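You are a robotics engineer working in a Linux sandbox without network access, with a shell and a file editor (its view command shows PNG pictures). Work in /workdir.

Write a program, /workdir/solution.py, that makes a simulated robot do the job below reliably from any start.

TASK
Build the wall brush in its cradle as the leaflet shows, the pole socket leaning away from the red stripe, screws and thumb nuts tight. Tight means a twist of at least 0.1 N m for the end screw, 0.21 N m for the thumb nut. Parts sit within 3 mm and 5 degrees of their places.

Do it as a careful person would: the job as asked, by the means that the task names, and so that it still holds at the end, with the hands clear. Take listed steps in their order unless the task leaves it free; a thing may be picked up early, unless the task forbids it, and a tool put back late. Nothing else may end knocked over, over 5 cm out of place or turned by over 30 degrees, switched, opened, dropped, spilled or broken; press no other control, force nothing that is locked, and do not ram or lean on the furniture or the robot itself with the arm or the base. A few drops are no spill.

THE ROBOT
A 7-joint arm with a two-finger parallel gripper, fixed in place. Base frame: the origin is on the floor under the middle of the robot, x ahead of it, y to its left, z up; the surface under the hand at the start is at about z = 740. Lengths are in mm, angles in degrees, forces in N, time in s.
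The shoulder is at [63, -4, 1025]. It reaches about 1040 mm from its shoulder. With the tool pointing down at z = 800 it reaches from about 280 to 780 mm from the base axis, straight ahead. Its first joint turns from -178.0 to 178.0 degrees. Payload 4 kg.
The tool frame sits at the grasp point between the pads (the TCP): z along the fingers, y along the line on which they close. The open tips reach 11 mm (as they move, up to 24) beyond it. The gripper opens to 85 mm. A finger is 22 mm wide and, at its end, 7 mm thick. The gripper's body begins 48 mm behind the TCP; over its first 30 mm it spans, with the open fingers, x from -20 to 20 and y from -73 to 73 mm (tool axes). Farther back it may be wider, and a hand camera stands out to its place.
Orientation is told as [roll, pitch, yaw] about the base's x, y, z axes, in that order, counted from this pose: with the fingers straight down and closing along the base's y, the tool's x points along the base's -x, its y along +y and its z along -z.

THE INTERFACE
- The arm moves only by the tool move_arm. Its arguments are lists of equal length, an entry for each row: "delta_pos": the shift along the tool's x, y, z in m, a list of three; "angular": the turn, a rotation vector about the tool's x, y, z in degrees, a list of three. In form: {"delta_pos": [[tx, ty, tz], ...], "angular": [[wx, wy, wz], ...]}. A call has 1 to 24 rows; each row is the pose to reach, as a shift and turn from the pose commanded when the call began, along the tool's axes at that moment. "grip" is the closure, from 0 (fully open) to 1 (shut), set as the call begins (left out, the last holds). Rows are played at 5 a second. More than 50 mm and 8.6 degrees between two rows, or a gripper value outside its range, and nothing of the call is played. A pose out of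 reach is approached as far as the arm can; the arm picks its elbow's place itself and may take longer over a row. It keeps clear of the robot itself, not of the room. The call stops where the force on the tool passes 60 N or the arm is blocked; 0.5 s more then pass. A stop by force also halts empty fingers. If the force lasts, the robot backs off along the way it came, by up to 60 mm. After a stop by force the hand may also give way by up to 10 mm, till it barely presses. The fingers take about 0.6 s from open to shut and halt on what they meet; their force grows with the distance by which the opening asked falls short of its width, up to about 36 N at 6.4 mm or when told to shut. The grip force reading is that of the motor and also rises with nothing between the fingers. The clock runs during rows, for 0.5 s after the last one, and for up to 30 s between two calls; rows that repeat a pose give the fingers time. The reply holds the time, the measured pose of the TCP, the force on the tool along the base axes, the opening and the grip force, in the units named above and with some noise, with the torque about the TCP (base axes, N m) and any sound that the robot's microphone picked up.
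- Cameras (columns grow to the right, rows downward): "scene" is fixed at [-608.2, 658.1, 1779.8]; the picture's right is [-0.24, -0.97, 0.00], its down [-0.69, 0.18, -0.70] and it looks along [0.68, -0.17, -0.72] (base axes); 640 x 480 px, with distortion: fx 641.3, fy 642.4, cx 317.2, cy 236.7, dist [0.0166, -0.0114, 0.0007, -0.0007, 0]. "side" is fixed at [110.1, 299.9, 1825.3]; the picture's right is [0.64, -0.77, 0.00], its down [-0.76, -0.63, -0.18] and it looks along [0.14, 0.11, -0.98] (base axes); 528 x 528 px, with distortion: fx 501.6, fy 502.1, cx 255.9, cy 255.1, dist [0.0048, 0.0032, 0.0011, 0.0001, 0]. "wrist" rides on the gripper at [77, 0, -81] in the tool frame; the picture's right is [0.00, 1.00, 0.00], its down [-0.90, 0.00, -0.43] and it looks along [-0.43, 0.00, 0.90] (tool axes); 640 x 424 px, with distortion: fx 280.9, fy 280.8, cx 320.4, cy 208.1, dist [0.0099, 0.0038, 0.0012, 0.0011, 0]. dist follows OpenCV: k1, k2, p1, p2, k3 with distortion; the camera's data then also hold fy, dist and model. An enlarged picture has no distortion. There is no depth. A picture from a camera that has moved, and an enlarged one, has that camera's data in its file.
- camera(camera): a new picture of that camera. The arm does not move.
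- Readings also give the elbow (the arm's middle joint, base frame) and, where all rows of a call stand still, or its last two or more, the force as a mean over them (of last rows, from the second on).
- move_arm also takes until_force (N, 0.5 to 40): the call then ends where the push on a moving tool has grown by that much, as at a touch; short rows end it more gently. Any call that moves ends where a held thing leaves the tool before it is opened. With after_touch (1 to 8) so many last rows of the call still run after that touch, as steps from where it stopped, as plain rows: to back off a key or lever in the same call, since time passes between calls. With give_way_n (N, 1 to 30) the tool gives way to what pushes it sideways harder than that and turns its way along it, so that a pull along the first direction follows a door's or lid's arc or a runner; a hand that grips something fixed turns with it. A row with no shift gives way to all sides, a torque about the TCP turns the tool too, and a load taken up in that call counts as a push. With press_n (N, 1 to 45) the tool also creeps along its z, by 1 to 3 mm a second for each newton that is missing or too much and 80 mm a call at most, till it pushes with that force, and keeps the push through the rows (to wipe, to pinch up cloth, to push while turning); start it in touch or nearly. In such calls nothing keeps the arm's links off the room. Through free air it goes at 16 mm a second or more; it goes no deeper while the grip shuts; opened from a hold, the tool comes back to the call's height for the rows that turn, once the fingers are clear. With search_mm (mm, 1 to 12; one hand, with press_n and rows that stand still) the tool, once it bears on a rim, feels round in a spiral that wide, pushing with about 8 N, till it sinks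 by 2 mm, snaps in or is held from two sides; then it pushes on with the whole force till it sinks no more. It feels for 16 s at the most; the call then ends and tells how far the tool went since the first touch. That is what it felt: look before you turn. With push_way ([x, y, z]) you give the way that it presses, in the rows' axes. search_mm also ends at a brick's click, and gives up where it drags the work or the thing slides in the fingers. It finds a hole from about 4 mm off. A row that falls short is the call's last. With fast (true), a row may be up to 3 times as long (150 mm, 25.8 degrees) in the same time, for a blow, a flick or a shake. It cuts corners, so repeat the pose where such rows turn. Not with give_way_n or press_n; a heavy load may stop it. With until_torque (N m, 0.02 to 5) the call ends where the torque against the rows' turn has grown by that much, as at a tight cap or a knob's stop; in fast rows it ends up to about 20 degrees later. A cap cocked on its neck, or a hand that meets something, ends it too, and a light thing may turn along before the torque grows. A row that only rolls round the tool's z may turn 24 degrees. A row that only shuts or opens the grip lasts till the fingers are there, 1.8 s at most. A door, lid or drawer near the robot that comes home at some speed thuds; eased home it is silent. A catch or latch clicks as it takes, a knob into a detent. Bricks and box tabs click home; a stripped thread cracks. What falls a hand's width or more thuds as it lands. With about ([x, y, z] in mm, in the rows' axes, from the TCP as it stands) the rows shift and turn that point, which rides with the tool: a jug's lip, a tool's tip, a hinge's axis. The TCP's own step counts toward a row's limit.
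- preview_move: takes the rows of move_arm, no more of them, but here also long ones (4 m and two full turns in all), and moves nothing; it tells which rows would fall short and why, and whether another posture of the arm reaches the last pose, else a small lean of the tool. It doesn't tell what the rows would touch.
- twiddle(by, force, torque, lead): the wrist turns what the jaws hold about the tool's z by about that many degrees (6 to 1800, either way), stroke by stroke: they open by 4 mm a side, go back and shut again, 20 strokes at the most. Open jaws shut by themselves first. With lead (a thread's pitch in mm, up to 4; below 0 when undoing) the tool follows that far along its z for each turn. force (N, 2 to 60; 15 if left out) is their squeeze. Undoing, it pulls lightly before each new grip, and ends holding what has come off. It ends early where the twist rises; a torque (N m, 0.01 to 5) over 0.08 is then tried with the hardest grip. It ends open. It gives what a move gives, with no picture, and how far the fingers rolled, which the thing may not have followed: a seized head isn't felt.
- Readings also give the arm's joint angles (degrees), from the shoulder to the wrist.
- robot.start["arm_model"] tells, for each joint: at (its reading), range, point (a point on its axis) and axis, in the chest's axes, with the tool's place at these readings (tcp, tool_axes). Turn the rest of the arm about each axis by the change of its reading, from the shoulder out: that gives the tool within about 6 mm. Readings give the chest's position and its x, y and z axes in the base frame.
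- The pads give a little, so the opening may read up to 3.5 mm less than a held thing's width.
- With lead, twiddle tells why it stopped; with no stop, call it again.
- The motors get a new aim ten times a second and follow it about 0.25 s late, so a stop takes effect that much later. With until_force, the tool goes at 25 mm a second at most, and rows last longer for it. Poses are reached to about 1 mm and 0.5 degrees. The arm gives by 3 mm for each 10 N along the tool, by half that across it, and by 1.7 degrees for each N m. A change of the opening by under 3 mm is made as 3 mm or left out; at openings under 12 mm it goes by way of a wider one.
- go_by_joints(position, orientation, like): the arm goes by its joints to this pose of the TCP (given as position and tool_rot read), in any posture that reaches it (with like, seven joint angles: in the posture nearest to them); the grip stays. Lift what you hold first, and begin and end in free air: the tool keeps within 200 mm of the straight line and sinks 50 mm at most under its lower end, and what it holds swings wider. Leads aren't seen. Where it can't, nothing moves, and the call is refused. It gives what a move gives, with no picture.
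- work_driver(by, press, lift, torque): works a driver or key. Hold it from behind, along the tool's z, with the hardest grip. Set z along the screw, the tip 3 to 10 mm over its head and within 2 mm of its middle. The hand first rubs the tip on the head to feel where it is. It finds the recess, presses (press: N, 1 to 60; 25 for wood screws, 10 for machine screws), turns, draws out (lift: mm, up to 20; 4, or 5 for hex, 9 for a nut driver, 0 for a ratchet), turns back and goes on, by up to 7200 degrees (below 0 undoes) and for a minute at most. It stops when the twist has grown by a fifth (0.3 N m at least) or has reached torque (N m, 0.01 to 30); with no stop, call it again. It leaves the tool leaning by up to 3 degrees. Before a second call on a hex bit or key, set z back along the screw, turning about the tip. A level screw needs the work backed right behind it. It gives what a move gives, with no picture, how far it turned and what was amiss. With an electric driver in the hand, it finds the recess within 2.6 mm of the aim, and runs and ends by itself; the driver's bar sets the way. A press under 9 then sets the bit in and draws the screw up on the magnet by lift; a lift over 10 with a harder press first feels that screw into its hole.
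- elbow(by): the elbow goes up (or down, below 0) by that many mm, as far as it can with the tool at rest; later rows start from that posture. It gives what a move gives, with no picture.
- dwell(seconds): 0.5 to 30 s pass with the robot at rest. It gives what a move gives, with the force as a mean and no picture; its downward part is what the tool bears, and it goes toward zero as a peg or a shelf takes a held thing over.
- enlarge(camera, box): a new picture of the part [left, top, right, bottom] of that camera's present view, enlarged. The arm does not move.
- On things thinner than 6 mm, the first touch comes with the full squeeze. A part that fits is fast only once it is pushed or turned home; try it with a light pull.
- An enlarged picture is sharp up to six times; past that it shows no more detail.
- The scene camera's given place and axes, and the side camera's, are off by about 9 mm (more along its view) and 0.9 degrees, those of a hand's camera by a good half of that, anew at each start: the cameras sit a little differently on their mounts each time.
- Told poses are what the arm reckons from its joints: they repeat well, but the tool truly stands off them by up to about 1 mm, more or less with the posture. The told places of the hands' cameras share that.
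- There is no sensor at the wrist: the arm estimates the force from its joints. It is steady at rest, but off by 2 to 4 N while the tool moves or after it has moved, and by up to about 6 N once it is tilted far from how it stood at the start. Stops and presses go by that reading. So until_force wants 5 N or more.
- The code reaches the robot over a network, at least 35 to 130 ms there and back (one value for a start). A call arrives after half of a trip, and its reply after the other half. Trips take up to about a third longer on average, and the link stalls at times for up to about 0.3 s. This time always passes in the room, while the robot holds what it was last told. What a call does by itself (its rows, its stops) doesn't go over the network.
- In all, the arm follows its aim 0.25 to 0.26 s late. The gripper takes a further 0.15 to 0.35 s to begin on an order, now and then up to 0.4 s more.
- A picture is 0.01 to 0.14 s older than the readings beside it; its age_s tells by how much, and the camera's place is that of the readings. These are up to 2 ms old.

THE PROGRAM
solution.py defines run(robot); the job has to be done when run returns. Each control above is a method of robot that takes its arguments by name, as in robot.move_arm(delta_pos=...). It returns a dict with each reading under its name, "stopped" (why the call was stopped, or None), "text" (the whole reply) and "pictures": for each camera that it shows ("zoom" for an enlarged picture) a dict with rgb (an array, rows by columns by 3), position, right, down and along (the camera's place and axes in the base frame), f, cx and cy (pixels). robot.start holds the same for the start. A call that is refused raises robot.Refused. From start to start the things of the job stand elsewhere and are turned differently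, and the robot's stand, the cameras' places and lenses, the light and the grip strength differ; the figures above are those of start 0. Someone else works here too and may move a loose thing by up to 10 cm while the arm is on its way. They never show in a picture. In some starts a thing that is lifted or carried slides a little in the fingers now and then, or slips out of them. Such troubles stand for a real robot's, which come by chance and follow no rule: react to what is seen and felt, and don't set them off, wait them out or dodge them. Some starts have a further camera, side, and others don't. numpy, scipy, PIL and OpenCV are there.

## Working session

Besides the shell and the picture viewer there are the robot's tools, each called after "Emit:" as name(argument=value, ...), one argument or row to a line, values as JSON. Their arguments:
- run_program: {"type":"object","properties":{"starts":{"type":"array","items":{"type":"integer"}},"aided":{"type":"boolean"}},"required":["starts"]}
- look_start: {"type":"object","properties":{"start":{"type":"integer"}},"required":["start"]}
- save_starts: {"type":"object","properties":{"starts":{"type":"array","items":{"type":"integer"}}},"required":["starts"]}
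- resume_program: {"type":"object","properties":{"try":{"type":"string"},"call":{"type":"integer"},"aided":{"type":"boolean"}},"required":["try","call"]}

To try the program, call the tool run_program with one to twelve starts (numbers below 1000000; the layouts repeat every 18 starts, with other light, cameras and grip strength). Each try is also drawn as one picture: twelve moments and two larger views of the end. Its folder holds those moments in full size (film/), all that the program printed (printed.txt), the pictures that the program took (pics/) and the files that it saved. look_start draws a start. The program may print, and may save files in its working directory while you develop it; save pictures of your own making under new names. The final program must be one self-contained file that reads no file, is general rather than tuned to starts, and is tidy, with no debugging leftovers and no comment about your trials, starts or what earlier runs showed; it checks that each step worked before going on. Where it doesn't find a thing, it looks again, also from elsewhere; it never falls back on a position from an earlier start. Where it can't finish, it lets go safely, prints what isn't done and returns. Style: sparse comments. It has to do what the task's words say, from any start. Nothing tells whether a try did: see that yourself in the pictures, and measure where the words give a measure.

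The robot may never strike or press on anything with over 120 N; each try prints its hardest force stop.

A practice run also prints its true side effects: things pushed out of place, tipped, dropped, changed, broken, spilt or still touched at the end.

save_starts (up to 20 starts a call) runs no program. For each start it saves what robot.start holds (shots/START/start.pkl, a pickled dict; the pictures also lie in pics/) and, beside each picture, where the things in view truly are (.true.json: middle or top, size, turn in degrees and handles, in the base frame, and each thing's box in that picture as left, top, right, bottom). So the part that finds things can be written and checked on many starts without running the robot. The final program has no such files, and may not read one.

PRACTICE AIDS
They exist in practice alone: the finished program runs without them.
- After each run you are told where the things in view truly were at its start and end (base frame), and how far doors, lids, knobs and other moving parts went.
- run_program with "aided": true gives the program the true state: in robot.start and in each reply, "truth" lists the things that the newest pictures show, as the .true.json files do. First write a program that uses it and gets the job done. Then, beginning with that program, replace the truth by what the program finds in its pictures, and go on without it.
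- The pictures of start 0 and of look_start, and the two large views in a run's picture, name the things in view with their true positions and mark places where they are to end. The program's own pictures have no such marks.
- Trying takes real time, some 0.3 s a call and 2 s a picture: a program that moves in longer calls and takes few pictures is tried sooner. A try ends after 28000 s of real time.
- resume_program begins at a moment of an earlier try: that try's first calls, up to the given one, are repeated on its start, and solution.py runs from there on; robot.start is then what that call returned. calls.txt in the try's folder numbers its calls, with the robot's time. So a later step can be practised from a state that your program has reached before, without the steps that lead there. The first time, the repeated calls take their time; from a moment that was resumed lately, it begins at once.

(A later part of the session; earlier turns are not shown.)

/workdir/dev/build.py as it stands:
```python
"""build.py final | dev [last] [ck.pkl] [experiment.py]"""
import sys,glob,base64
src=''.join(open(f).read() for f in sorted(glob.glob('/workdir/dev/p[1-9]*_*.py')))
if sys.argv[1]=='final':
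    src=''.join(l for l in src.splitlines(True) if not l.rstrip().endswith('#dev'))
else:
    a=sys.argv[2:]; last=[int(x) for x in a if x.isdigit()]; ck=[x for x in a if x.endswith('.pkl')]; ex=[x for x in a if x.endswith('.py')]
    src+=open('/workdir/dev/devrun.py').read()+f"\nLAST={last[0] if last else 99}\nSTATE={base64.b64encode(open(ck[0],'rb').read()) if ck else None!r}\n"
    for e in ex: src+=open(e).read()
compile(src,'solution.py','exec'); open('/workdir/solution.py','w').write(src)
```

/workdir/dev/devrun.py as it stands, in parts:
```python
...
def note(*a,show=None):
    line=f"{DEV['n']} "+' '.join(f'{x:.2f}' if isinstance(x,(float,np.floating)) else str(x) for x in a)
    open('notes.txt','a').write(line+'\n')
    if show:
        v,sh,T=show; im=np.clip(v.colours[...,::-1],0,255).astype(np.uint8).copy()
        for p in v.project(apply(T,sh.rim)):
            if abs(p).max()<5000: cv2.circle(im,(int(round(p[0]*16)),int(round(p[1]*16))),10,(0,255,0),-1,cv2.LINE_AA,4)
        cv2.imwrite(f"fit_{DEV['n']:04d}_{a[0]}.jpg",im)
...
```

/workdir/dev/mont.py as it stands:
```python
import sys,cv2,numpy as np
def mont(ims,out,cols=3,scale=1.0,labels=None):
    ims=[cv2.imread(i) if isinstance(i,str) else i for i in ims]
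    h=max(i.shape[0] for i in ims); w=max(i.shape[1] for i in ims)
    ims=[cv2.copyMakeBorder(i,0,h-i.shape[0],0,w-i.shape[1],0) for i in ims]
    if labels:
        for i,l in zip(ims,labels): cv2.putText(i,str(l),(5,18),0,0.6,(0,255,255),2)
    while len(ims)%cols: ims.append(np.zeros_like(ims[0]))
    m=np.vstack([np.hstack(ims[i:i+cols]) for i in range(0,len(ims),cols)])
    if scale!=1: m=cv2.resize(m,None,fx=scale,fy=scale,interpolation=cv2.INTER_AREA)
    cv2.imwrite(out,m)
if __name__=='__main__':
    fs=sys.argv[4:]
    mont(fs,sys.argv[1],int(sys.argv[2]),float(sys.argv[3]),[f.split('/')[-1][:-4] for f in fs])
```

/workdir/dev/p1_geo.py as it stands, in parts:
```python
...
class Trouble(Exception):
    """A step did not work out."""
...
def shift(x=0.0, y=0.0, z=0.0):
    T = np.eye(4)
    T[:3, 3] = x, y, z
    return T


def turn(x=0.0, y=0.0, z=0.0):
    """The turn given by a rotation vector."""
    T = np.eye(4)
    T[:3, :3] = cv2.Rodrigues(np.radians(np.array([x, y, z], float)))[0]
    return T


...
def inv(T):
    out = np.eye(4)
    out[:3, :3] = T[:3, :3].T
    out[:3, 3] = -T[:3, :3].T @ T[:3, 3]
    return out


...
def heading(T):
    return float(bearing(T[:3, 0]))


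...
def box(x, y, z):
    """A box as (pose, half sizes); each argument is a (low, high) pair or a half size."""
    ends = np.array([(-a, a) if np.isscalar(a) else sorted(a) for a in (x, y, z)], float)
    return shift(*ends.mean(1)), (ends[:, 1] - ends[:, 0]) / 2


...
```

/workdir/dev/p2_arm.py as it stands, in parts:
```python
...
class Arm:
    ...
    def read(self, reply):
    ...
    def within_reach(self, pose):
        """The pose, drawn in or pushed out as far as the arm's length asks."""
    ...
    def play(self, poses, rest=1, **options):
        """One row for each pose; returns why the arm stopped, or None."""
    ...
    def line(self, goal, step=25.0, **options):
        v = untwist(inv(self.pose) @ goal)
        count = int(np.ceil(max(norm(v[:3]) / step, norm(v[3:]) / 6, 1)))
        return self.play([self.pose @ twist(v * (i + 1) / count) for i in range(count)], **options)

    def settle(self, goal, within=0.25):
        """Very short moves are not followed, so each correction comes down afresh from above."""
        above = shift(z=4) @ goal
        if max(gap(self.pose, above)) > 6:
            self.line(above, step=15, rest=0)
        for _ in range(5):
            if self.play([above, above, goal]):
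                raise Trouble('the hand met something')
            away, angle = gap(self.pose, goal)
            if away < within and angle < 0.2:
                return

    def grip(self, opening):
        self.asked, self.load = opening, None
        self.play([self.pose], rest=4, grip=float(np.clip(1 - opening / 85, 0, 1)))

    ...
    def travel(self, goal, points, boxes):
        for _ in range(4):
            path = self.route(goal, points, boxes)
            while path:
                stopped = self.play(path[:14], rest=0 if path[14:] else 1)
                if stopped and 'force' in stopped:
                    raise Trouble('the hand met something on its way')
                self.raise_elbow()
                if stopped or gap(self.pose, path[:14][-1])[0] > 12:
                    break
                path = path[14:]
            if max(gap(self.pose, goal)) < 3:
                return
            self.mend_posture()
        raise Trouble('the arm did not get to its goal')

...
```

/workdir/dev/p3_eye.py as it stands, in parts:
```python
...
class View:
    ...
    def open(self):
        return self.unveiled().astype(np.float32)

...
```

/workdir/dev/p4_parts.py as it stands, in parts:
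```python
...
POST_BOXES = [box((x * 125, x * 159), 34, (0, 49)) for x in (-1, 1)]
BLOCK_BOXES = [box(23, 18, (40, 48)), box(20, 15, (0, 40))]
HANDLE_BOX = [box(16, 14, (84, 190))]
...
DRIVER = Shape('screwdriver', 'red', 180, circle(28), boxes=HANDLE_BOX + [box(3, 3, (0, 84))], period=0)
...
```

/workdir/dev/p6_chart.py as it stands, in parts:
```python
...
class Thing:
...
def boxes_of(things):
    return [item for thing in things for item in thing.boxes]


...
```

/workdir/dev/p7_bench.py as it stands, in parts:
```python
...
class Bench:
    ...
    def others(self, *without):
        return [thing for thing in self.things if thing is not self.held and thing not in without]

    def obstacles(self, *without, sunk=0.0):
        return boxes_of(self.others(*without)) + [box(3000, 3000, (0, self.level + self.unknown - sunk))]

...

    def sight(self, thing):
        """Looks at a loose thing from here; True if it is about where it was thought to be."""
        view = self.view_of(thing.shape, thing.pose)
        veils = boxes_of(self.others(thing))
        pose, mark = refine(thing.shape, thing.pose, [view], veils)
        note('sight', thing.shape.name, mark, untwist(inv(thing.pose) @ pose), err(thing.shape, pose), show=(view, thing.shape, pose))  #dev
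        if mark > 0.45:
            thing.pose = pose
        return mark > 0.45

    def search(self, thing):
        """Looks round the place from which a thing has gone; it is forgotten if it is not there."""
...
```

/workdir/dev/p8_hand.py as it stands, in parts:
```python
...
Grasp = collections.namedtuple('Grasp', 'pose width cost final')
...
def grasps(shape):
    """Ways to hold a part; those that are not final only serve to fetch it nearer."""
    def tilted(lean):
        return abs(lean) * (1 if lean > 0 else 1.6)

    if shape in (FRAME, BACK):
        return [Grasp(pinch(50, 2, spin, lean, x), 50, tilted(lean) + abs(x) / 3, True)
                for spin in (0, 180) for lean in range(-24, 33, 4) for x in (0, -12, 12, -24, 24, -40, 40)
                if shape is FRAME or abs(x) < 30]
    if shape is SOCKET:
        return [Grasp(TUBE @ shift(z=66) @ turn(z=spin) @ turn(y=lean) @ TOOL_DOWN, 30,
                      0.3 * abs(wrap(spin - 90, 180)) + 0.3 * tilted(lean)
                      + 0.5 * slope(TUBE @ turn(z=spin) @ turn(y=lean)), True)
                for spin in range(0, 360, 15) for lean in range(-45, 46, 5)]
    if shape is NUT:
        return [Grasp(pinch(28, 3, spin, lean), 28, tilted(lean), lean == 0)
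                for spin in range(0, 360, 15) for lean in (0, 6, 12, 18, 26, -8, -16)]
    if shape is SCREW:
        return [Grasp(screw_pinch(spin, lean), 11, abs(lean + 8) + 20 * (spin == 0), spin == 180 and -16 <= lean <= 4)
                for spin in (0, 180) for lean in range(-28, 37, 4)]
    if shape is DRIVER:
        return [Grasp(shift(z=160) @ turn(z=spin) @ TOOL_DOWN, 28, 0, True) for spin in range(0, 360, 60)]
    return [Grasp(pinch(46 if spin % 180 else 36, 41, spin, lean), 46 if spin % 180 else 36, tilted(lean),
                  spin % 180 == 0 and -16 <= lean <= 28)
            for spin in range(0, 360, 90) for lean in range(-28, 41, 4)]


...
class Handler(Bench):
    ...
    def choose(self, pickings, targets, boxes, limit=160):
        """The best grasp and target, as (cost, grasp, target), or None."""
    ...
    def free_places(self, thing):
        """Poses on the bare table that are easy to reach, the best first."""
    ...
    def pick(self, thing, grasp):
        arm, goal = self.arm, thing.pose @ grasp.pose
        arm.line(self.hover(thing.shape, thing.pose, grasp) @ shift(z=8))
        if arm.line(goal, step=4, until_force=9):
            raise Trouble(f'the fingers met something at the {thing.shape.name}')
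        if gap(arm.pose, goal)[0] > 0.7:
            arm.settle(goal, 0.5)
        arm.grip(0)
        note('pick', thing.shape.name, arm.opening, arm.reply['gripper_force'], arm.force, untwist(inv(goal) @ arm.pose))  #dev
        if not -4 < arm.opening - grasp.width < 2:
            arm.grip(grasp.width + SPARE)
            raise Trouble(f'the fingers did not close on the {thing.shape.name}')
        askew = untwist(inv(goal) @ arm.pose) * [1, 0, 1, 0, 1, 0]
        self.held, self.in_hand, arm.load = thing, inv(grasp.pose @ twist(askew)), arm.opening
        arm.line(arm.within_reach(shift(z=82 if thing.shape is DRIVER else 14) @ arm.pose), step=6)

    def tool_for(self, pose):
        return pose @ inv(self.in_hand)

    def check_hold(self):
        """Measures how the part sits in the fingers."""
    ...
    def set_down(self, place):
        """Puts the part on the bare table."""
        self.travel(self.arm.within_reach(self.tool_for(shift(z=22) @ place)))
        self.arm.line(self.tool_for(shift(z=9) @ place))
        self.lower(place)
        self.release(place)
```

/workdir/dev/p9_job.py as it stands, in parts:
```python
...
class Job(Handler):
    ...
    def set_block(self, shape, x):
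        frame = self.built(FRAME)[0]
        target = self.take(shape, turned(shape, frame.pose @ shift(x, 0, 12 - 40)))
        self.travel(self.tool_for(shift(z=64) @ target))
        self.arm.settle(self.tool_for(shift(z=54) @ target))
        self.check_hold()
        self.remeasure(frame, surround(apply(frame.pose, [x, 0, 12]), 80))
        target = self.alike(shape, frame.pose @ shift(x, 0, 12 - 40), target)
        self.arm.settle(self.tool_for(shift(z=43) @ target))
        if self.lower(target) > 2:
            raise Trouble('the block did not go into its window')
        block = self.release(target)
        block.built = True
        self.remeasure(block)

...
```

Emit:
run_program(
  starts=[0,4,17],
  aided=true,
)

```text
start 0: the program ran to its end; ended at 125 s after 69 calls; force stops 0; side effects: none; picture: runs/009_start0/film.png
truly, at the start (base frame, mm): brush frame middle [269.0, 416.0, 756.0], turned -97.0 degrees; vinyl bristle block middle [109.0, 766.0, 764.0], turned -71.0 degrees; concrete bristle block middle [152.0, 620.0, 764.0], turned 30.0 degrees; grout bristle block middle [74.0, 546.0, 764.0], turned -140.0 degrees; concrete bristle block middle [70.0, 640.0, 764.0], turned -22.0 degrees; vinyl bristle block middle [269.0, 762.0, 764.0], turned -131.0 degrees; brush back middle [448.0, 543.0, 758.0], turned -29.0 degrees; pole socket middle [657.0, 241.0, 788.0], turned 66.0 degrees; end screw middle [378.0, 308.0, 744.0], turned 86.0 degrees; thumb nut middle [424.0, 222.0, 749.0], turned -158.0 degrees; end screw middle [504.0, 199.0, 744.0], turned -138.0 degrees; thumb nut middle [402.0, 162.0, 749.0], turned 50.0 degrees; cross screwdriver middle [556.0, 122.0, 841.0], turned 51.0 degrees; screw block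 middle [481.0, 269.0, 749.0], turned -45.0 degrees; frame rest middle [237.0, 378.0, 746.0], turned -45.0 degrees; tool block middle [557.0, 123.0, 775.0], turned 51.0 degrees
truly, at the end (base frame, mm): brush frame middle [329.0, 469.0, 786.0], turned -45.0 degrees; vinyl bristle block middle [109.0, 766.0, 764.0], turned -71.0 degrees; concrete bristle block middle [152.0, 620.0, 764.0], turned 30.0 degrees; grout bristle block middle [74.0, 546.0, 764.0], turned -140.0 degrees; concrete bristle block middle [70.0, 640.0, 764.0], turned -22.0 degrees; vinyl bristle block middle [296.0, 715.0, 764.0], turned -131.0 degrees; brush back middle [448.0, 543.0, 758.0], turned -29.0 degrees; pole socket middle [657.0, 241.0, 788.0], turned 66.0 degrees; end screw middle [377.0, 308.0, 744.0], turned 146.0 degrees; thumb nut middle [424.0, 222.0, 749.0], turned -158.0 degrees; thumb nut middle [402.0, 162.0, 749.0], turned 50.0 degrees; leaflet middle [512.0, 756.0, 873.0], turned -48.0 degrees; frame rest middle [237.0, 378.0, 746.0], turned -45.0 degrees
FAILED the white block at -96 the fingers did not close on the white block

start 4: the program ran to its end; ended at 103 s after 52 calls; force stops 0; side effects: none; picture: runs/009_start4/film.png
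truly, at the start (base frame, mm): brush frame middle [420.0, 307.0, 758.0], turned -33.0 degrees; vinyl bristle block middle [173.0, 561.0, 764.0], turned 37.0 degrees; concrete bristle block middle [63.0, 616.0, 764.0], turned -72.0 degrees; grout bristle block middle [265.0, 451.0, 764.0], turned 41.0 degrees; concrete bristle block middle [298.0, 724.0, 764.0], turned 109.0 degrees; vinyl bristle block middle [388.0, 639.0, 764.0], turned -22.0 degrees; brush back middle [601.0, 421.0, 758.0], turned -63.0 degrees; pole socket middle [828.0, 336.0, 788.0], turned -122.0 degrees; end screw middle [495.0, 120.0, 744.0], turned -157.0 degrees; thumb nut middle [324.0, 274.0, 749.0], turned 148.0 degrees; end screw middle [756.0, 207.0, 744.0], turned -82.0 degrees; thumb nut middle [403.0, 185.0, 749.0], turned -76.0 degrees; cross screwdriver middle [658.0, 27.0, 841.0], turned 65.0 degrees; tool block middle [658.0, 28.0, 775.0], turned 65.0 degrees; screw block middle [622.0, 198.0, 749.0], turned -45.0 degrees; frame rest middle [378.0, 308.0, 746.0], turned -45.0 degrees
truly, at the end (base frame, mm): brush frame middle [417.0, 303.0, 758.0], turned -33.0 degrees; vinyl bristle block middle [173.0, 561.0, 764.0], turned 37.0 degrees; concrete bristle block middle [63.0, 616.0, 764.0], turned -72.0 degrees; grout bristle block middle [265.0, 451.0, 764.0], turned 41.0 degrees; concrete bristle block middle [298.0, 724.0, 764.0], turned 109.0 degrees; vinyl bristle block middle [388.0, 639.0, 764.0], turned -22.0 degrees; brush back middle [601.0, 421.0, 758.0], turned -63.0 degrees; pole socket middle [828.0, 336.0, 788.0], turned -122.0 degrees; end screw middle [495.0, 120.0, 744.0], turned -157.0 degrees; thumb nut middle [324.0, 274.0, 749.0], turned 148.0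 degrees; end screw middle [756.0, 207.0, 744.0], turned -82.0 degrees; thumb nut middle [403.0, 185.0, 749.0], turned -76.0 degrees; frame rest middle [378.0, 307.0, 746.0], turned -45.0 degrees; screw block middle [622.0, 198.0, 749.0], turned -45.0 degrees; cross screwdriver middle [658.0, 27.0, 841.0], turned 65.0 degrees; tool block middle [658.0, 28.0, 775.0], turned 65.0 degrees
FAILED the frame it slipped from the fingers

start 17: the program ran to its end; ended at 144 s after 84 calls; force stops 0; side effects: wb vinyl is still touched; picture: runs/009_start17/film.png
truly, at the start (base frame, mm): brush frame middle [319.0, 313.0, 758.0], turned 83.0 degrees; vinyl bristle block middle [389.0, 504.0, 764.0], turned 14.0 degrees; concrete bristle block middle [292.0, 554.0, 764.0], turned 68.0 degrees; grout bristle block middle [585.0, 607.0, 764.0], turned -78.0 degrees; concrete bristle block middle [463.0, 668.0, 764.0], turned -104.0 degrees; vinyl bristle block middle [500.0, 481.0, 764.0], turned -46.0 degrees; brush back middle [590.0, 382.0, 758.0], turned -95.0 degrees; pole socket middle [594.0, -43.0, 788.0], turned 123.0 degrees; end screw middle [299.0, -82.0, 744.0], turned 160.0 degrees; thumb nut middle [606.0, -177.0, 749.0], turned 130.0 degrees; end screw middle [378.0, -237.0, 744.0], turned -130.0 degrees; thumb nut middle [339.0, 16.0, 749.0], turned -8.0 degrees; frame rest middle [330.0, 231.0, 746.0], turned -90.0 degrees
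truly, at the end (base frame, mm): brush frame middle [465.0, 199.0, 786.0], turned -90.0 degrees; vinyl bristle block middle [389.0, 504.0, 764.0], turned 14.0 degrees; concrete bristle block middle [292.0, 554.0, 764.0], turned 68.0 degrees; grout bristle block middle [585.0, 607.0, 764.0], turned -78.0 degrees; concrete bristle block middle [463.0, 668.0, 764.0], turned -104.0 degrees; vinyl bristle block middle [464.0, 295.0, 778.0], turned -90.0 degrees; brush back middle [590.0, 382.0, 758.0], turned -95.0 degrees; pole socket middle [594.0, -43.0, 788.0], turned 123.0 degrees; end screw middle [299.0, -82.0, 744.0], turned 160.0 degrees; thumb nut middle [606.0, -177.0, 749.0], turned 130.0 degrees; end screw middle [378.0, -237.0, 744.0], turned -130.0 degrees; thumb nut middle [339.0, 16.0, 749.0], turned -8.0 degrees; frame rest middle [330.0, 231.0, 746.0], turned -90.0 degrees; leaflet middle [792.0, 242.0, 873.0], turned -90.0 degrees; screw block middle [430.0, -50.0, 749.0], turned -90.0 degrees; tool block middle [428.0, -151.0, 775.0], turned 3.0 degrees
FAILED the white block at -96 the block did not go into its window
```

```bash
cd /workdir/runs; for s in 0 4 17; do echo "-- $s"; grep -v -E "chart|go_by" 009_start$s/notes.txt | cut -c1-190; done; tail -4 009_start4/moves.txt | cut -c1-400; tail -6 009_start17/moves.txt | cut -c1-220; python3 ../dev/mont.py ../pics/a.png 4 0.7 009_start0/fit*sight.jpg 009_start4/fit* 009_start17/fit*
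```

```text
-- 0
36 calibrated [-6.5  1.9 -2.7 -0.3 -0.4 -0. ] [328.7 469.4 740.   -0.   -0.  -45.1] 0.99 8
36 == done finding the parts None 94
36 plan frame (4, array([ 12. ,   0. ,  22.9,   0. ,   0. , 180. ]))
41 sight frame 1.00 [ 0.4  0.7  0.1  0.1 -0.   0.1] [true [ 0.6  1.  -0.3] y-0 t7]
44 pick frame 50.10 35.90 [-0.7  0.8  1.1] [ 0.5  0.2  0.1 -0.3 -0.1 -0. ]
50 hold frame 0.96 [ 1.5 -0.3  0.3  0.   0.1  0.2] 0.95 [ 1.5 -0.3  0.3  0.2  0.1  0.2] [true [ 0.3 -0.6 -0.2] y0 t1]
57 lower frame None [-0.5 -0.4  6.6] [ 0.3 -0.2 -0.1 -0.3 -0.   0. ]
60 remeasure frame 0.99 [ 0.1 -1.2 -0.   0.   0.   0. ] [true [1.1 0.6 0. ] y0 t0]
60 == done the frame None 80
60 plan white block (16, array([ -6.3,   0. ,  66. , -25.1,   0. , 178.2]))
64 sight white block 1.00 [ 0.2  0.7 -0.  -0.  -0.   0. ] [true [0. 1. 0.] y0 t0]
68 pick white block 0.00 28.20 [ 0.1 -2.1  1.3] [ 0.3 -0.2  0.2 -0.1 -0.   0.3]
69 FAILED the white block at -96 the fingers did not close on the white block
-- 4
37 calibrated [ 4.1  0.9 -8.1  0.2  0.3 -0.3] [472.2 400.9 740.    0.   -0.  -45. ] 1.00 8
37 == done finding the parts None 102
37 plan frame (0, array([ 0. ,  0. , 22.9,  0. ,  0. ,  0. ]))
44 sight frame 0.99 [-0.3  0.5  1.1  0.3  0.  -0. ] [true [-2.  -1.2  0.9] y-0 t12]
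50 pick frame 50.00 33.30 [ 0.6 -0.6  0.9] [ 0.3  0.1 -0.1 -0.   0.1 -0. ]
52 stopped stopped in row 5: the held thing left the tool; the commanded pose is now the measured one
52 FAILED the frame it slipped from the fingers
-- 17
33 calibrated [-0.3 -2.3 -5.2 -0.6 -0.   0. ] [464.5 199.7 740.    0.    0.  -90. ] 0.97 8
33 == done finding the parts None 85
33 plan frame (12, array([-10.5,   0. ,  23.6,   0. ,   4. ,   0. ]))
36 sight frame 0.99 [ 0.3 -0.6  1.2 -0.3 -0.2  0. ] [true [0.3 0.1 0.5] y0 t3]
44 pick frame 49.90 31.50 [ 0.5  1.1 -0.2] [-0.3 -0.1 -0.3  0.1 -0.1 -0.2]
50 hold frame 0.93 [-1.  -0.7  0.3  0.1  0.3 -0.2] 0.93 [-1.1 -0.6  0.5  0.5  0.5 -0.2] [true [ 0.5 -1.5  0.2] y0 t0]
57 lower frame None [-0.7 -0.5  5.1] [-0.4 -0.3 -0.2 -0.1  0.2  0.1]
60 remeasure frame 0.91 [ 0.7 -0.5 -0.   0.   0.   0.1] [true [ 1.1 -0.   0. ] y-0 t0]
60 == done the frame None 82
60 plan white block (0, array([ 0. ,  0. , 63.9,  0. ,  0. ,  0. ]))
64 sight white block 1.00 [ 0.2  0.6  0.   0.   0.  -0.3] [true [0.8 0.6 0. ] y-0 t0]
67 pick white block 36.00 31.40 [ 1.9  0.1 -0.3] [-0.3  0.2  0.1  0.1  0.2  0. ]
76 hold white block 0.87 [-0.8 -0.3  0.1  0.2 -0.2 -0.1] 0.87 [-0.9 -0.   0.2  0.6 -0.2  0. ] [true [ 0.8 -0.8 -0.1] y1 t0]
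77 remeasure frame 0.89 [ 0.3  0.1 -0.  -0.  -0.   0.1] [true [1.  0.2 0. ] y-0 t0]
84 lower white block stopped in row 23: the force o [ 0.9  0.5 -0.8] [-1.6 -0.1  2.1 -0.3  0.2 -0.1]
84 FAILED the white block at -96 the block did not go into its window
49 move_arm 4 [-0.   0.8 -0.4] [0. 0. 0.] -> [424.1, 310.8, 773.6] [-10.8, 2.5, -32.7] F[0.6, 0.0, 1.2] M[-0.3, -0.26, 0.08] w65.9 q[40.8, 49.0, 0.0, 86.4, 0.8, 55.7, 106.3] 
50 move_arm 5 [0. 0. 0.] [0. 0. 0.] -> [424.1, 310.7, 773.8] [-10.8, 2.6, -32.7] F[0.6, -0.6, 0.9] M[-0.2, -0.29, 0.12] w50.0 q[40.7, 48.9, 0.0, 86.4, 0.8, 55.7, 106.3] 
51 move_arm 4 [  0.6  -2.6 -13.7] [0. 0. 0.] -> [424.2, 311.1, 787.9] [-10.8, 2.5, -32.7] F[-0.1, 0.4, -2.4] M[-0.49, -0.19, -0.03] w50.0 q[40.7, 47.6, -0.2, 86.0, 0.9, 57.4, 106.1] 
52 move_arm 10 [ 10.2  92.1 -59. ] [-11.   -1.2  12.5] -> [436.3, 333.2, 859.1] [-8.2, 1.6, -35.9] F[-0.1, 0.5, 1.0] M[-0.39, -0.31, -0.05] w0.0 q[42.0, 42.4, 0.8, 80.4, -0.3, 65.6, 103.1] stopped in row 5: the held thing left the tool; the commanded pose is now the measured one
79 move_arm 4 [0.6 0.3 3.9] [-0.1 -0.   0.2] -> [464.4, 293.8, 858.7] [-0.3, 0.4, -90.0] F[1.0, 0.7, -0.4] M[-0.2, 0.09, 0.07] w36.0 q[28.2, 37.6, -11.7, 90.8, 8.4, 52.4, 47.2] 
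80 move_arm 4 [-0.4 -0.2  0. ] [-0.1 -0.  -0.3] -> [464.2, 293.5, 859.2] [0.0, 0.1, -89.7] F[1.7, 1.3, -0.7] M[-0.08, 0.28, -0.07] w36.0 q[28.5, 37.5, -11.7, 90.9, 8.8, 52.4, 47.2] 
81 move_arm 4 [-0.1  0.   0.5] [0.2 0.3 0. ] -> [464.1, 293.6, 858.4] [-0.5, 0.4, -89.7] F[2.2, 1.6, -0.8] M[-0.31, 0.15, 0.06] w36.0 q[27.9, 37.7, -12.0, 90.7, 8.4, 52.6, 47.7] 
82 move_arm 4 [-0.2  0.1 -0.3] [-0.3 -0.   0. ] -> [464.2, 293.3, 858.8] [-0.2, 0.1, -89.7] F[0.4, 1.9, -1.4] M[-0.22, -0.09, -0.11] w36.0 q[28.3, 37.6, -11.8, 90.9, 8.8, 52.5, 47.2] 
83 move_arm 4 [0.1 0.  0.1] [0.  0.3 0. ] -> [464.3, 293.5, 858.3] [0.1, 0.5, -89.7] F[0.1, -0.5, 0.3] M[0.26, 0.07, -0.2] w36.0 q[28.2, 37.4, -11.9, 91.4, 8.8, 51.7, 47.3] 
84 move_arm 23 [-0.5 -0.1 46. ] [ 0.3 -0.1  0. ] -> [464.4, 294.8, 817.8] [-0.5, 0.6, -89.8] F[0.9, 0.5, -0.8] M[0.16, 0.07, -0.1] w36.0 q[28.3, 41.4, -11.5, 92.9, 9.4, 46.8, 46.8] stopped in row 23: the force on the too
```

View /workdir/pics/a.png

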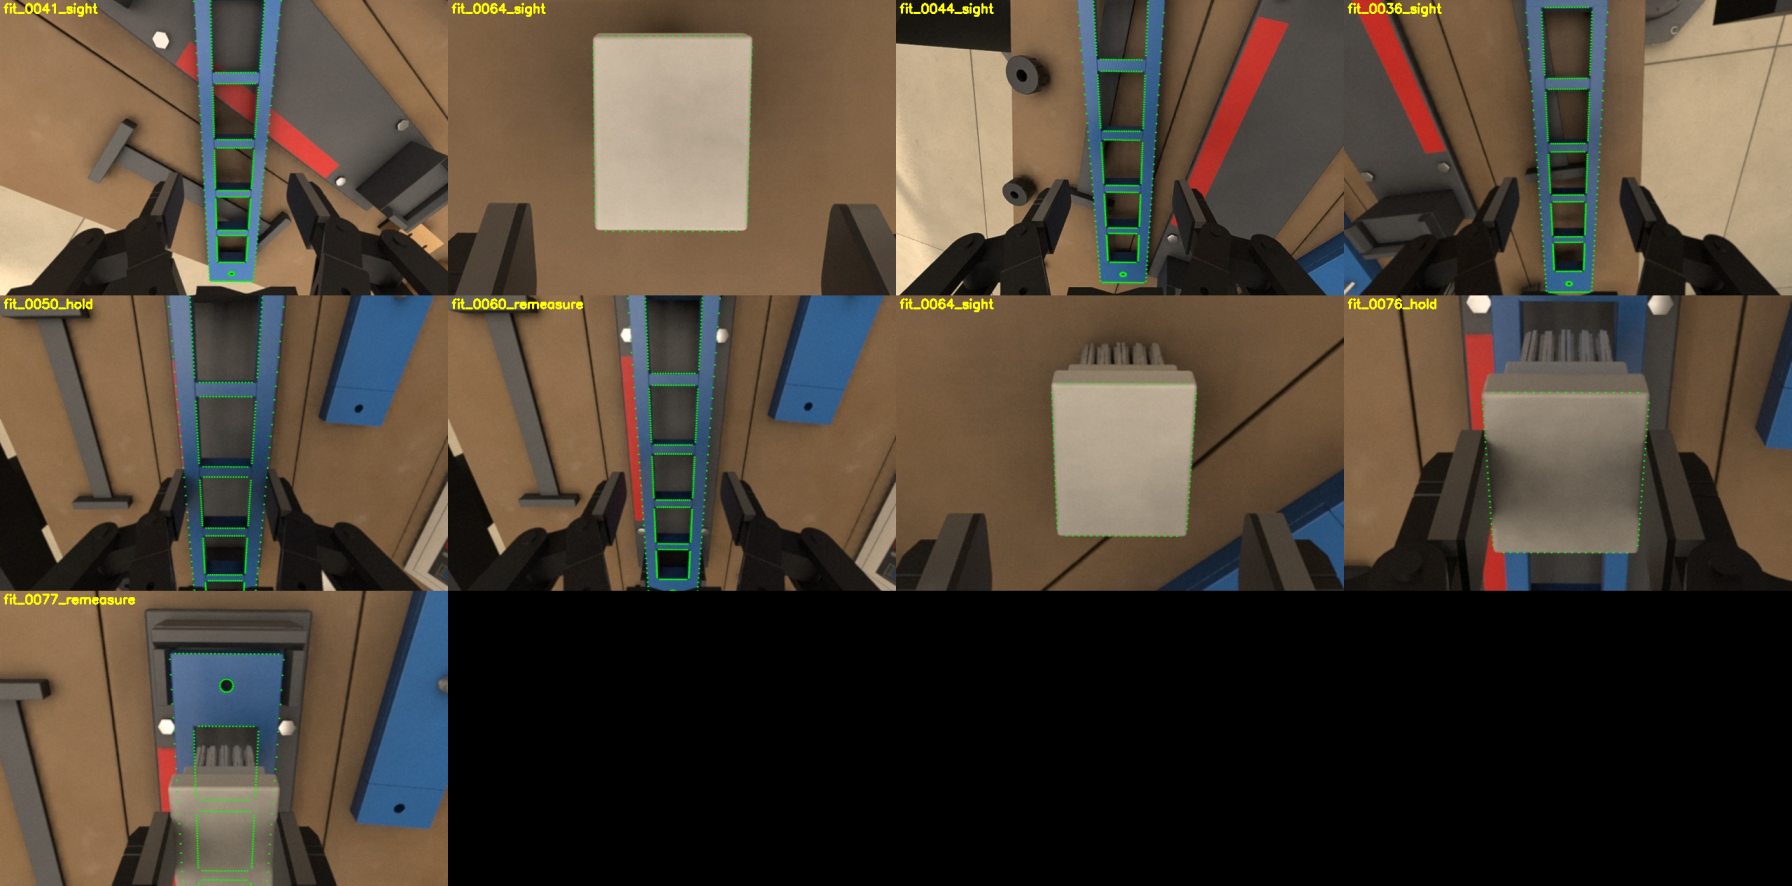

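```bash
cd /workdir
python3 - <<'E'
s=open('dev/p4_parts.py').read()
s=s.replace("[box(23, 18, (40, 48)), box(20, 15, (0, 40))]","[box(23, 18, (38, 48)), box(20, 15, (0, 38))]")
open('dev/p4_parts.py','w').write(s)
s=open('dev/p2_arm.py').read()
s=s.replace("def settle(self, goal, within=0.25)","def settle(self, goal, within=0.35)").replace("        for _ in range(5):\n            if self.play([above","        for _ in range(4):\n            if self.play([above").replace("angle < 0.2:","angle < 0.45:")
open('dev/p2_arm.py','w').write(s)
s=open('dev/p8_hand.py').read()
s=s.replace("else 36, 41, spin","else 36, 39.5, spin")
s=s.replace('''        arm.grip(0)
        note('pick\'''','''        self.sight(Thing(thing.shape, thing.pose)) if thing.shape is not DRIVER else 0  #dev
        arm.grip(0)
        note('pick\'''')
s=s.replace('''        arm.line(arm.within_reach(shift(z=82 if thing.shape is DRIVER else 14) @ arm.pose), step=6)
''','''        arm.line(arm.within_reach(shift(z=82 if thing.shape is DRIVER else 14) @ arm.pose), step=6)
        self.check_hold()
''')
s+='''
    def recover(self):
        """Frees the hand after a step that went wrong."""
        arm, thing = self.arm, self.held
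        if thing and arm.load is None:
            last = arm.pose @ self.in_hand
            self.held, thing.pose = None, shift(*last[:2, 3], self.level) @ turn(z=heading(last))
            arm.grip(40)
            self.search(thing)
        elif thing:
            arm.line(arm.within_reach(shift(z=45) @ arm.pose), step=8)
            picking = [(0, Grasp(inv(self.in_hand), arm.opening, 0, False))]
            for places in self.free_places(thing):
                choice = self.choose(picking, places, self.obstacles(thing, sunk=16))
                if choice:
                    return self.set_down(choice[2])
            raise Trouble(f'there is no room to put the {thing.shape.name} down')
        else:
            arm.line(arm.within_reach(arm.pose @ shift(z=-45)), step=10)
'''
s=s.replace("    def sight(self, thing):","    def sight(self, thing):")
open('dev/p8_hand.py','w').write(s)
s=open('dev/p9_job.py').read()
s=s.replace("12 - 40","12 - 38").replace("shift(z=64) @ target","shift(z=62) @ target").replace("        self.arm.settle(self.tool_for(shift(z=54) @ target))\n","        self.arm.line(self.tool_for(shift(z=50) @ target))\n").replace("shift(z=43) @ target","shift(z=41) @ target")
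s+='''
    def attempt(self, name, step, tries=5):
        for left in reversed(range(tries)):
            try:
                return step()
            except Trouble as trouble:
                print(f'{name}: {trouble}')
                note('TROUBLE', name, trouble)  #dev
                if not left:
                    raise
                self.recover()
'''
open('dev/p9_job.py','w').write(s)
s=open('dev/p7_bench.py').read()
s=s.replace("veils = boxes_of(self.others(thing))\n        pose, mark","veils = boxes_of([other for other in self.others() if other.pose is not thing.pose])\n        pose, mark")
open('dev/p7_bench.py','w').write(s)
E
python3 dev/build.py dev
```

```text
(no output)
```

Emit:
run_program(
  starts=[0,4,17,8],
  aided=true,
)

```text
start 0: the program ran to its end; ended at 872 s after 509 calls; force stops 0; side effects: none; picture: runs/010_start0/film.png
truly, at the start (base frame, mm): brush frame middle [269.0, 416.0, 756.0], turned -97.0 degrees; vinyl bristle block middle [109.0, 766.0, 764.0], turned -71.0 degrees; concrete bristle block middle [152.0, 620.0, 764.0], turned 30.0 degrees; grout bristle block middle [74.0, 546.0, 764.0], turned -140.0 degrees; concrete bristle block middle [70.0, 640.0, 764.0], turned -22.0 degrees; vinyl bristle block middle [269.0, 762.0, 764.0], turned -131.0 degrees; brush back middle [448.0, 543.0, 758.0], turned -29.0 degrees; pole socket middle [657.0, 241.0, 788.0], turned 66.0 degrees; end screw middle [378.0, 308.0, 744.0], turned 86.0 degrees; thumb nut middle [424.0, 222.0, 749.0], turned -158.0 degrees; end screw middle [504.0, 199.0, 744.0], turned -138.0 degrees; thumb nut middle [402.0, 162.0, 749.0], turned 50.0 degrees; cross screwdriver middle [556.0, 122.0, 841.0],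 turned 51.0 degrees; screw block middle [481.0, 269.0, 749.0], turned -45.0 degrees; frame rest middle [237.0, 378.0, 746.0], turned -45.0 degrees; tool block middle [557.0, 123.0, 775.0], turned 51.0 degrees
truly, at the end (base frame, mm): brush frame middle [329.0, 469.0, 786.0], turned -45.0 degrees; vinyl bristle block middle [261.0, 536.0, 778.0], turned 135.0 degrees; concrete bristle block middle [295.0, 502.0, 778.0], turned -45.0 degrees; grout bristle block middle [329.0, 468.0, 778.0], turned 135.0 degrees; concrete bristle block middle [363.0, 435.0, 778.0], turned -45.0 degrees; vinyl bristle block middle [213.0, 684.0, 756.0], turned -145.0 degrees; brush back middle [448.0, 543.0, 758.0], turned -29.0 degrees; pole socket middle [657.0, 241.0, 788.0], turned 66.0 degrees; end screw middle [377.0, 308.0, 744.0], turned 146.0 degrees; thumb nut middle [424.0, 222.0, 749.0], turned -158.0 degrees; end screw middle [504.0, 199.0, 744.0], turned -138.0 degrees; thumb nut middle [402.0, 162.0, 749.0], turned 50.0 degrees; leaflet middle [512.0, 756.0, 873.0], turned -48.0 degrees; frame rest middle [237.0, 378.0, 746.0], turned -45.0 degrees
the white block at -96: it slipped from the fingers
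the white block at -96: the white block could not be taken
the white block at -96: the white block could not be taken
the white block at -96: the block did not go into its window
the white block at 96: the white block could not be taken
the white block at 96: the white block could not be taken
the white block at 96: the white block could not be taken
the white block at 96: the white block could not be taken
the white block at 96: the white block could not be taken
FAILED the white block at 96 the white block could not be taken

start 4: the program ran to its end; ended at 462 s after 280 calls; force stops 0; side effects: wb grout is still touched; picture: runs/010_start4/film.png
truly, at the start (base frame, mm): brush frame middle [420.0, 307.0, 758.0], turned -33.0 degrees; vinyl bristle block middle [173.0, 561.0, 764.0], turned 37.0 degrees; concrete bristle block middle [63.0, 616.0, 764.0], turned -72.0 degrees; grout bristle block middle [265.0, 451.0, 764.0], turned 41.0 degrees; concrete bristle block middle [298.0, 724.0, 764.0], turned 109.0 degrees; vinyl bristle block middle [388.0, 639.0, 764.0], turned -22.0 degrees; brush back middle [601.0, 421.0, 758.0], turned -63.0 degrees; pole socket middle [828.0, 336.0, 788.0], turned -122.0 degrees; end screw middle [495.0, 120.0, 744.0], turned -157.0 degrees; thumb nut middle [324.0, 274.0, 749.0], turned 148.0 degrees; end screw middle [756.0, 207.0, 744.0], turned -82.0 degrees; thumb nut middle [403.0, 185.0, 749.0], turned -76.0 degrees; cross screwdriver middle [658.0, 27.0, 841.0], turned 65.0 degrees; tool block middle [658.0, 28.0, 775.0], turned 65.0 degrees; screw block middle [622.0, 198.0, 749.0], turned -45.0 degrees; frame rest middle [378.0, 308.0, 746.0], turned -45.0 degrees
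truly, at the end (base frame, mm): brush frame middle [471.0, 399.0, 786.0], turned -45.0 degrees; vinyl bristle block middle [173.0, 561.0, 764.0], turned 37.0 degrees; concrete bristle block middle [63.0, 616.0, 764.0], turned -72.0 degrees; grout bristle block middle [471.0, 401.0, 828.0], turned -44.0 degrees; concrete bristle block middle [438.0, 434.0, 778.0], turned -45.0 degrees; vinyl bristle block middle [403.0, 467.0, 778.0], turned -45.0 degrees; brush back middle [601.0, 421.0, 758.0], turned -63.0 degrees; pole socket middle [828.0, 336.0, 788.0], turned -122.0 degrees; end screw middle [495.0, 120.0, 744.0], turned -157.0 degrees; thumb nut middle [324.0, 274.0, 749.0], turned 148.0 degrees; end screw middle [756.0, 207.0, 744.0], turned -82.0 degrees; thumb nut middle [403.0, 185.0, 749.0], turned -76.0 degrees; frame rest middle [378.0, 308.0, 746.0], turned -45.0 degrees; screw block middle [622.0, 198.0, 749.0], turned -45.0 degrees; leaflet middle [706.0, 627.0, 873.0], turned -55.0 degrees; cross screwdriver middle [658.0, 27.0, 841.0], turned 65.0 degrees
the white block at -96: the block did not go into its window
the black block at -48: the block did not go into its window
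the yellow block at 0: the yellow block is not seen in the fingers
the yellow block at 0: the yellow block is not seen in the fingers
the yellow block at 0: the yellow block is not seen in the fingers
the yellow block at 0: the block did not go into its window
the yellow block at 0: the yellow block is not seen in the fingers
FAILED the yellow block at 0 the yellow block is not seen in the fingers

start 17: the program ran to its end; ended at 467 s after 283 calls; force stops 0; side effects: none; picture: runs/010_start17/film.png
truly, at the start (base frame, mm): brush frame middle [319.0, 313.0, 758.0], turned 83.0 degrees; vinyl bristle block middle [389.0, 504.0, 764.0], turned 14.0 degrees; concrete bristle block middle [292.0, 554.0, 764.0], turned 68.0 degrees; grout bristle block middle [585.0, 607.0, 764.0], turned -78.0 degrees; concrete bristle block middle [463.0, 668.0, 764.0], turned -104.0 degrees; vinyl bristle block middle [500.0, 481.0, 764.0], turned -46.0 degrees; brush back middle [590.0, 382.0, 758.0], turned -95.0 degrees; pole socket middle [594.0, -43.0, 788.0], turned 123.0 degrees; end screw middle [299.0, -82.0, 744.0], turned 160.0 degrees; thumb nut middle [606.0, -177.0, 749.0], turned 130.0 degrees; end screw middle [378.0, -237.0, 744.0], turned -130.0 degrees; thumb nut middle [339.0, 16.0, 749.0], turned -8.0 degrees; frame rest middle [330.0, 231.0, 746.0], turned -90.0 degrees
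truly, at the end (base frame, mm): brush frame middle [464.0, 199.0, 786.0], turned -90.0 degrees; vinyl bristle block middle [464.0, 103.0, 778.0], turned -90.0 degrees; concrete bristle block middle [464.0, 248.0, 778.0], turned -90.0 degrees; grout bristle block middle [464.0, 199.0, 778.0], turned 91.0 degrees; concrete bristle block middle [464.0, 151.0, 778.0], turned 90.0 degrees; vinyl bristle block middle [464.0, 295.0, 778.0], turned -90.0 degrees; brush back middle [464.0, 199.0, 810.0], turned 90.0 degrees; pole socket middle [594.0, -43.0, 788.0], turned 123.0 degrees; end screw middle [299.0, -82.0, 744.0], turned 160.0 degrees; thumb nut middle [606.0, -177.0, 749.0], turned 130.0 degrees; end screw middle [378.0, -237.0, 744.0], turned -130.0 degrees; thumb nut middle [339.0, 16.0, 749.0], turned -8.0 degrees; frame rest middle [330.0, 231.0, 746.0], turned -90.0 degrees; screw block middle [430.0, -50.0, 749.0], turned -90.0 degrees; cross screwdriver middle [427.0, -151.0, 841.0], turned 3.0 degrees; leaflet middle [792.0, 242.0, 873.0], turned -90.0 degrees
the back: the back did not go onto the frame
the back: the back did not go onto the frame
the back: the back did not go onto the frame

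start 8: the program ran to its end; ended at 354 s after 212 calls; force stops 0; side effects: wb grout is still touched; picture: runs/010_start8/film.png
truly, at the start (base frame, mm): brush frame middle [259.0, 294.0, 754.0], turned -45.0 degrees; vinyl bristle block middle [288.0, 668.0, 764.0], turned -117.0 degrees; concrete bristle block middle [125.0, 539.0, 764.0], turned 174.0 degrees; grout bristle block middle [175.0, 478.0, 764.0], turned -11.0 degrees; concrete bristle block middle [212.0, 715.0, 764.0], turned 171.0 degrees; vinyl bristle block middle [24.0, 632.0, 764.0], turned 99.0 degrees; brush back middle [435.0, 526.0, 758.0], turned -47.0 degrees; pole socket middle [595.0, 306.0, 788.0], turned 126.0 degrees; end screw middle [440.0, 606.0, 744.0], turned -103.0 degrees; thumb nut middle [489.0, 165.0, 749.0], turned -14.0 degrees; end screw middle [491.0, 39.0, 744.0], turned -167.0 degrees; thumb nut middle [289.0, 412.0, 749.0], turned 137.0 degrees; screw block middle [516.0, 233.0, 749.0], turned -45.0 degrees; frame rest middle [272.0, 343.0, 746.0], turned -45.0 degrees; cross screwdriver middle [613.0, 80.0, 841.0], turned 18.0 degrees; tool block middle [614.0, 80.0, 775.0], turned 18.0 degrees
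truly, at the end (base frame, mm): brush frame middle [364.0, 434.0, 786.0], turned -45.0 degrees; vinyl bristle block middle [296.0, 502.0, 778.0], turned 135.0 degrees; concrete bristle block middle [331.0, 468.0, 778.0], turned 134.0 degrees; grout bristle block middle [364.0, 433.0, 828.0], turned -45.0 degrees; concrete bristle block middle [212.0, 715.0, 764.0], turned 171.0 degrees; vinyl bristle block middle [24.0, 632.0, 764.0], turned 99.0 degrees; brush back middle [435.0, 526.0, 758.0], turned -47.0 degrees; pole socket middle [595.0, 306.0, 788.0], turned 126.0 degrees; end screw middle [440.0, 606.0, 744.0], turned -103.0 degrees; thumb nut middle [489.0, 165.0, 749.0], turned -14.0 degrees; end screw middle [491.0, 39.0, 744.0], turned -167.0 degrees; thumb nut middle [289.0, 412.0, 749.0], turned 137.0 degrees; frame rest middle [272.0, 343.0, 746.0], turned -45.0 degrees; screw block middle [516.0, 233.0, 749.0], turned -45.0 degrees; leaflet middle [660.0, 651.0, 873.0], turned -38.0 degrees; cross screwdriver middle [613.0, 80.0, 841.0], turned 18.0 degrees
the yellow block at 0: the yellow block is not seen in the fingers
the yellow block at 0: the yellow block is not seen in the fingers
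the yellow block at 0: the yellow block is not seen in the fingers
the yellow block at 0: the yellow block is not seen in the fingers
the yellow block at 0: the yellow block is not seen in the fingers
FAILED the yellow block at 0 the yellow block is not seen in the fingers
```

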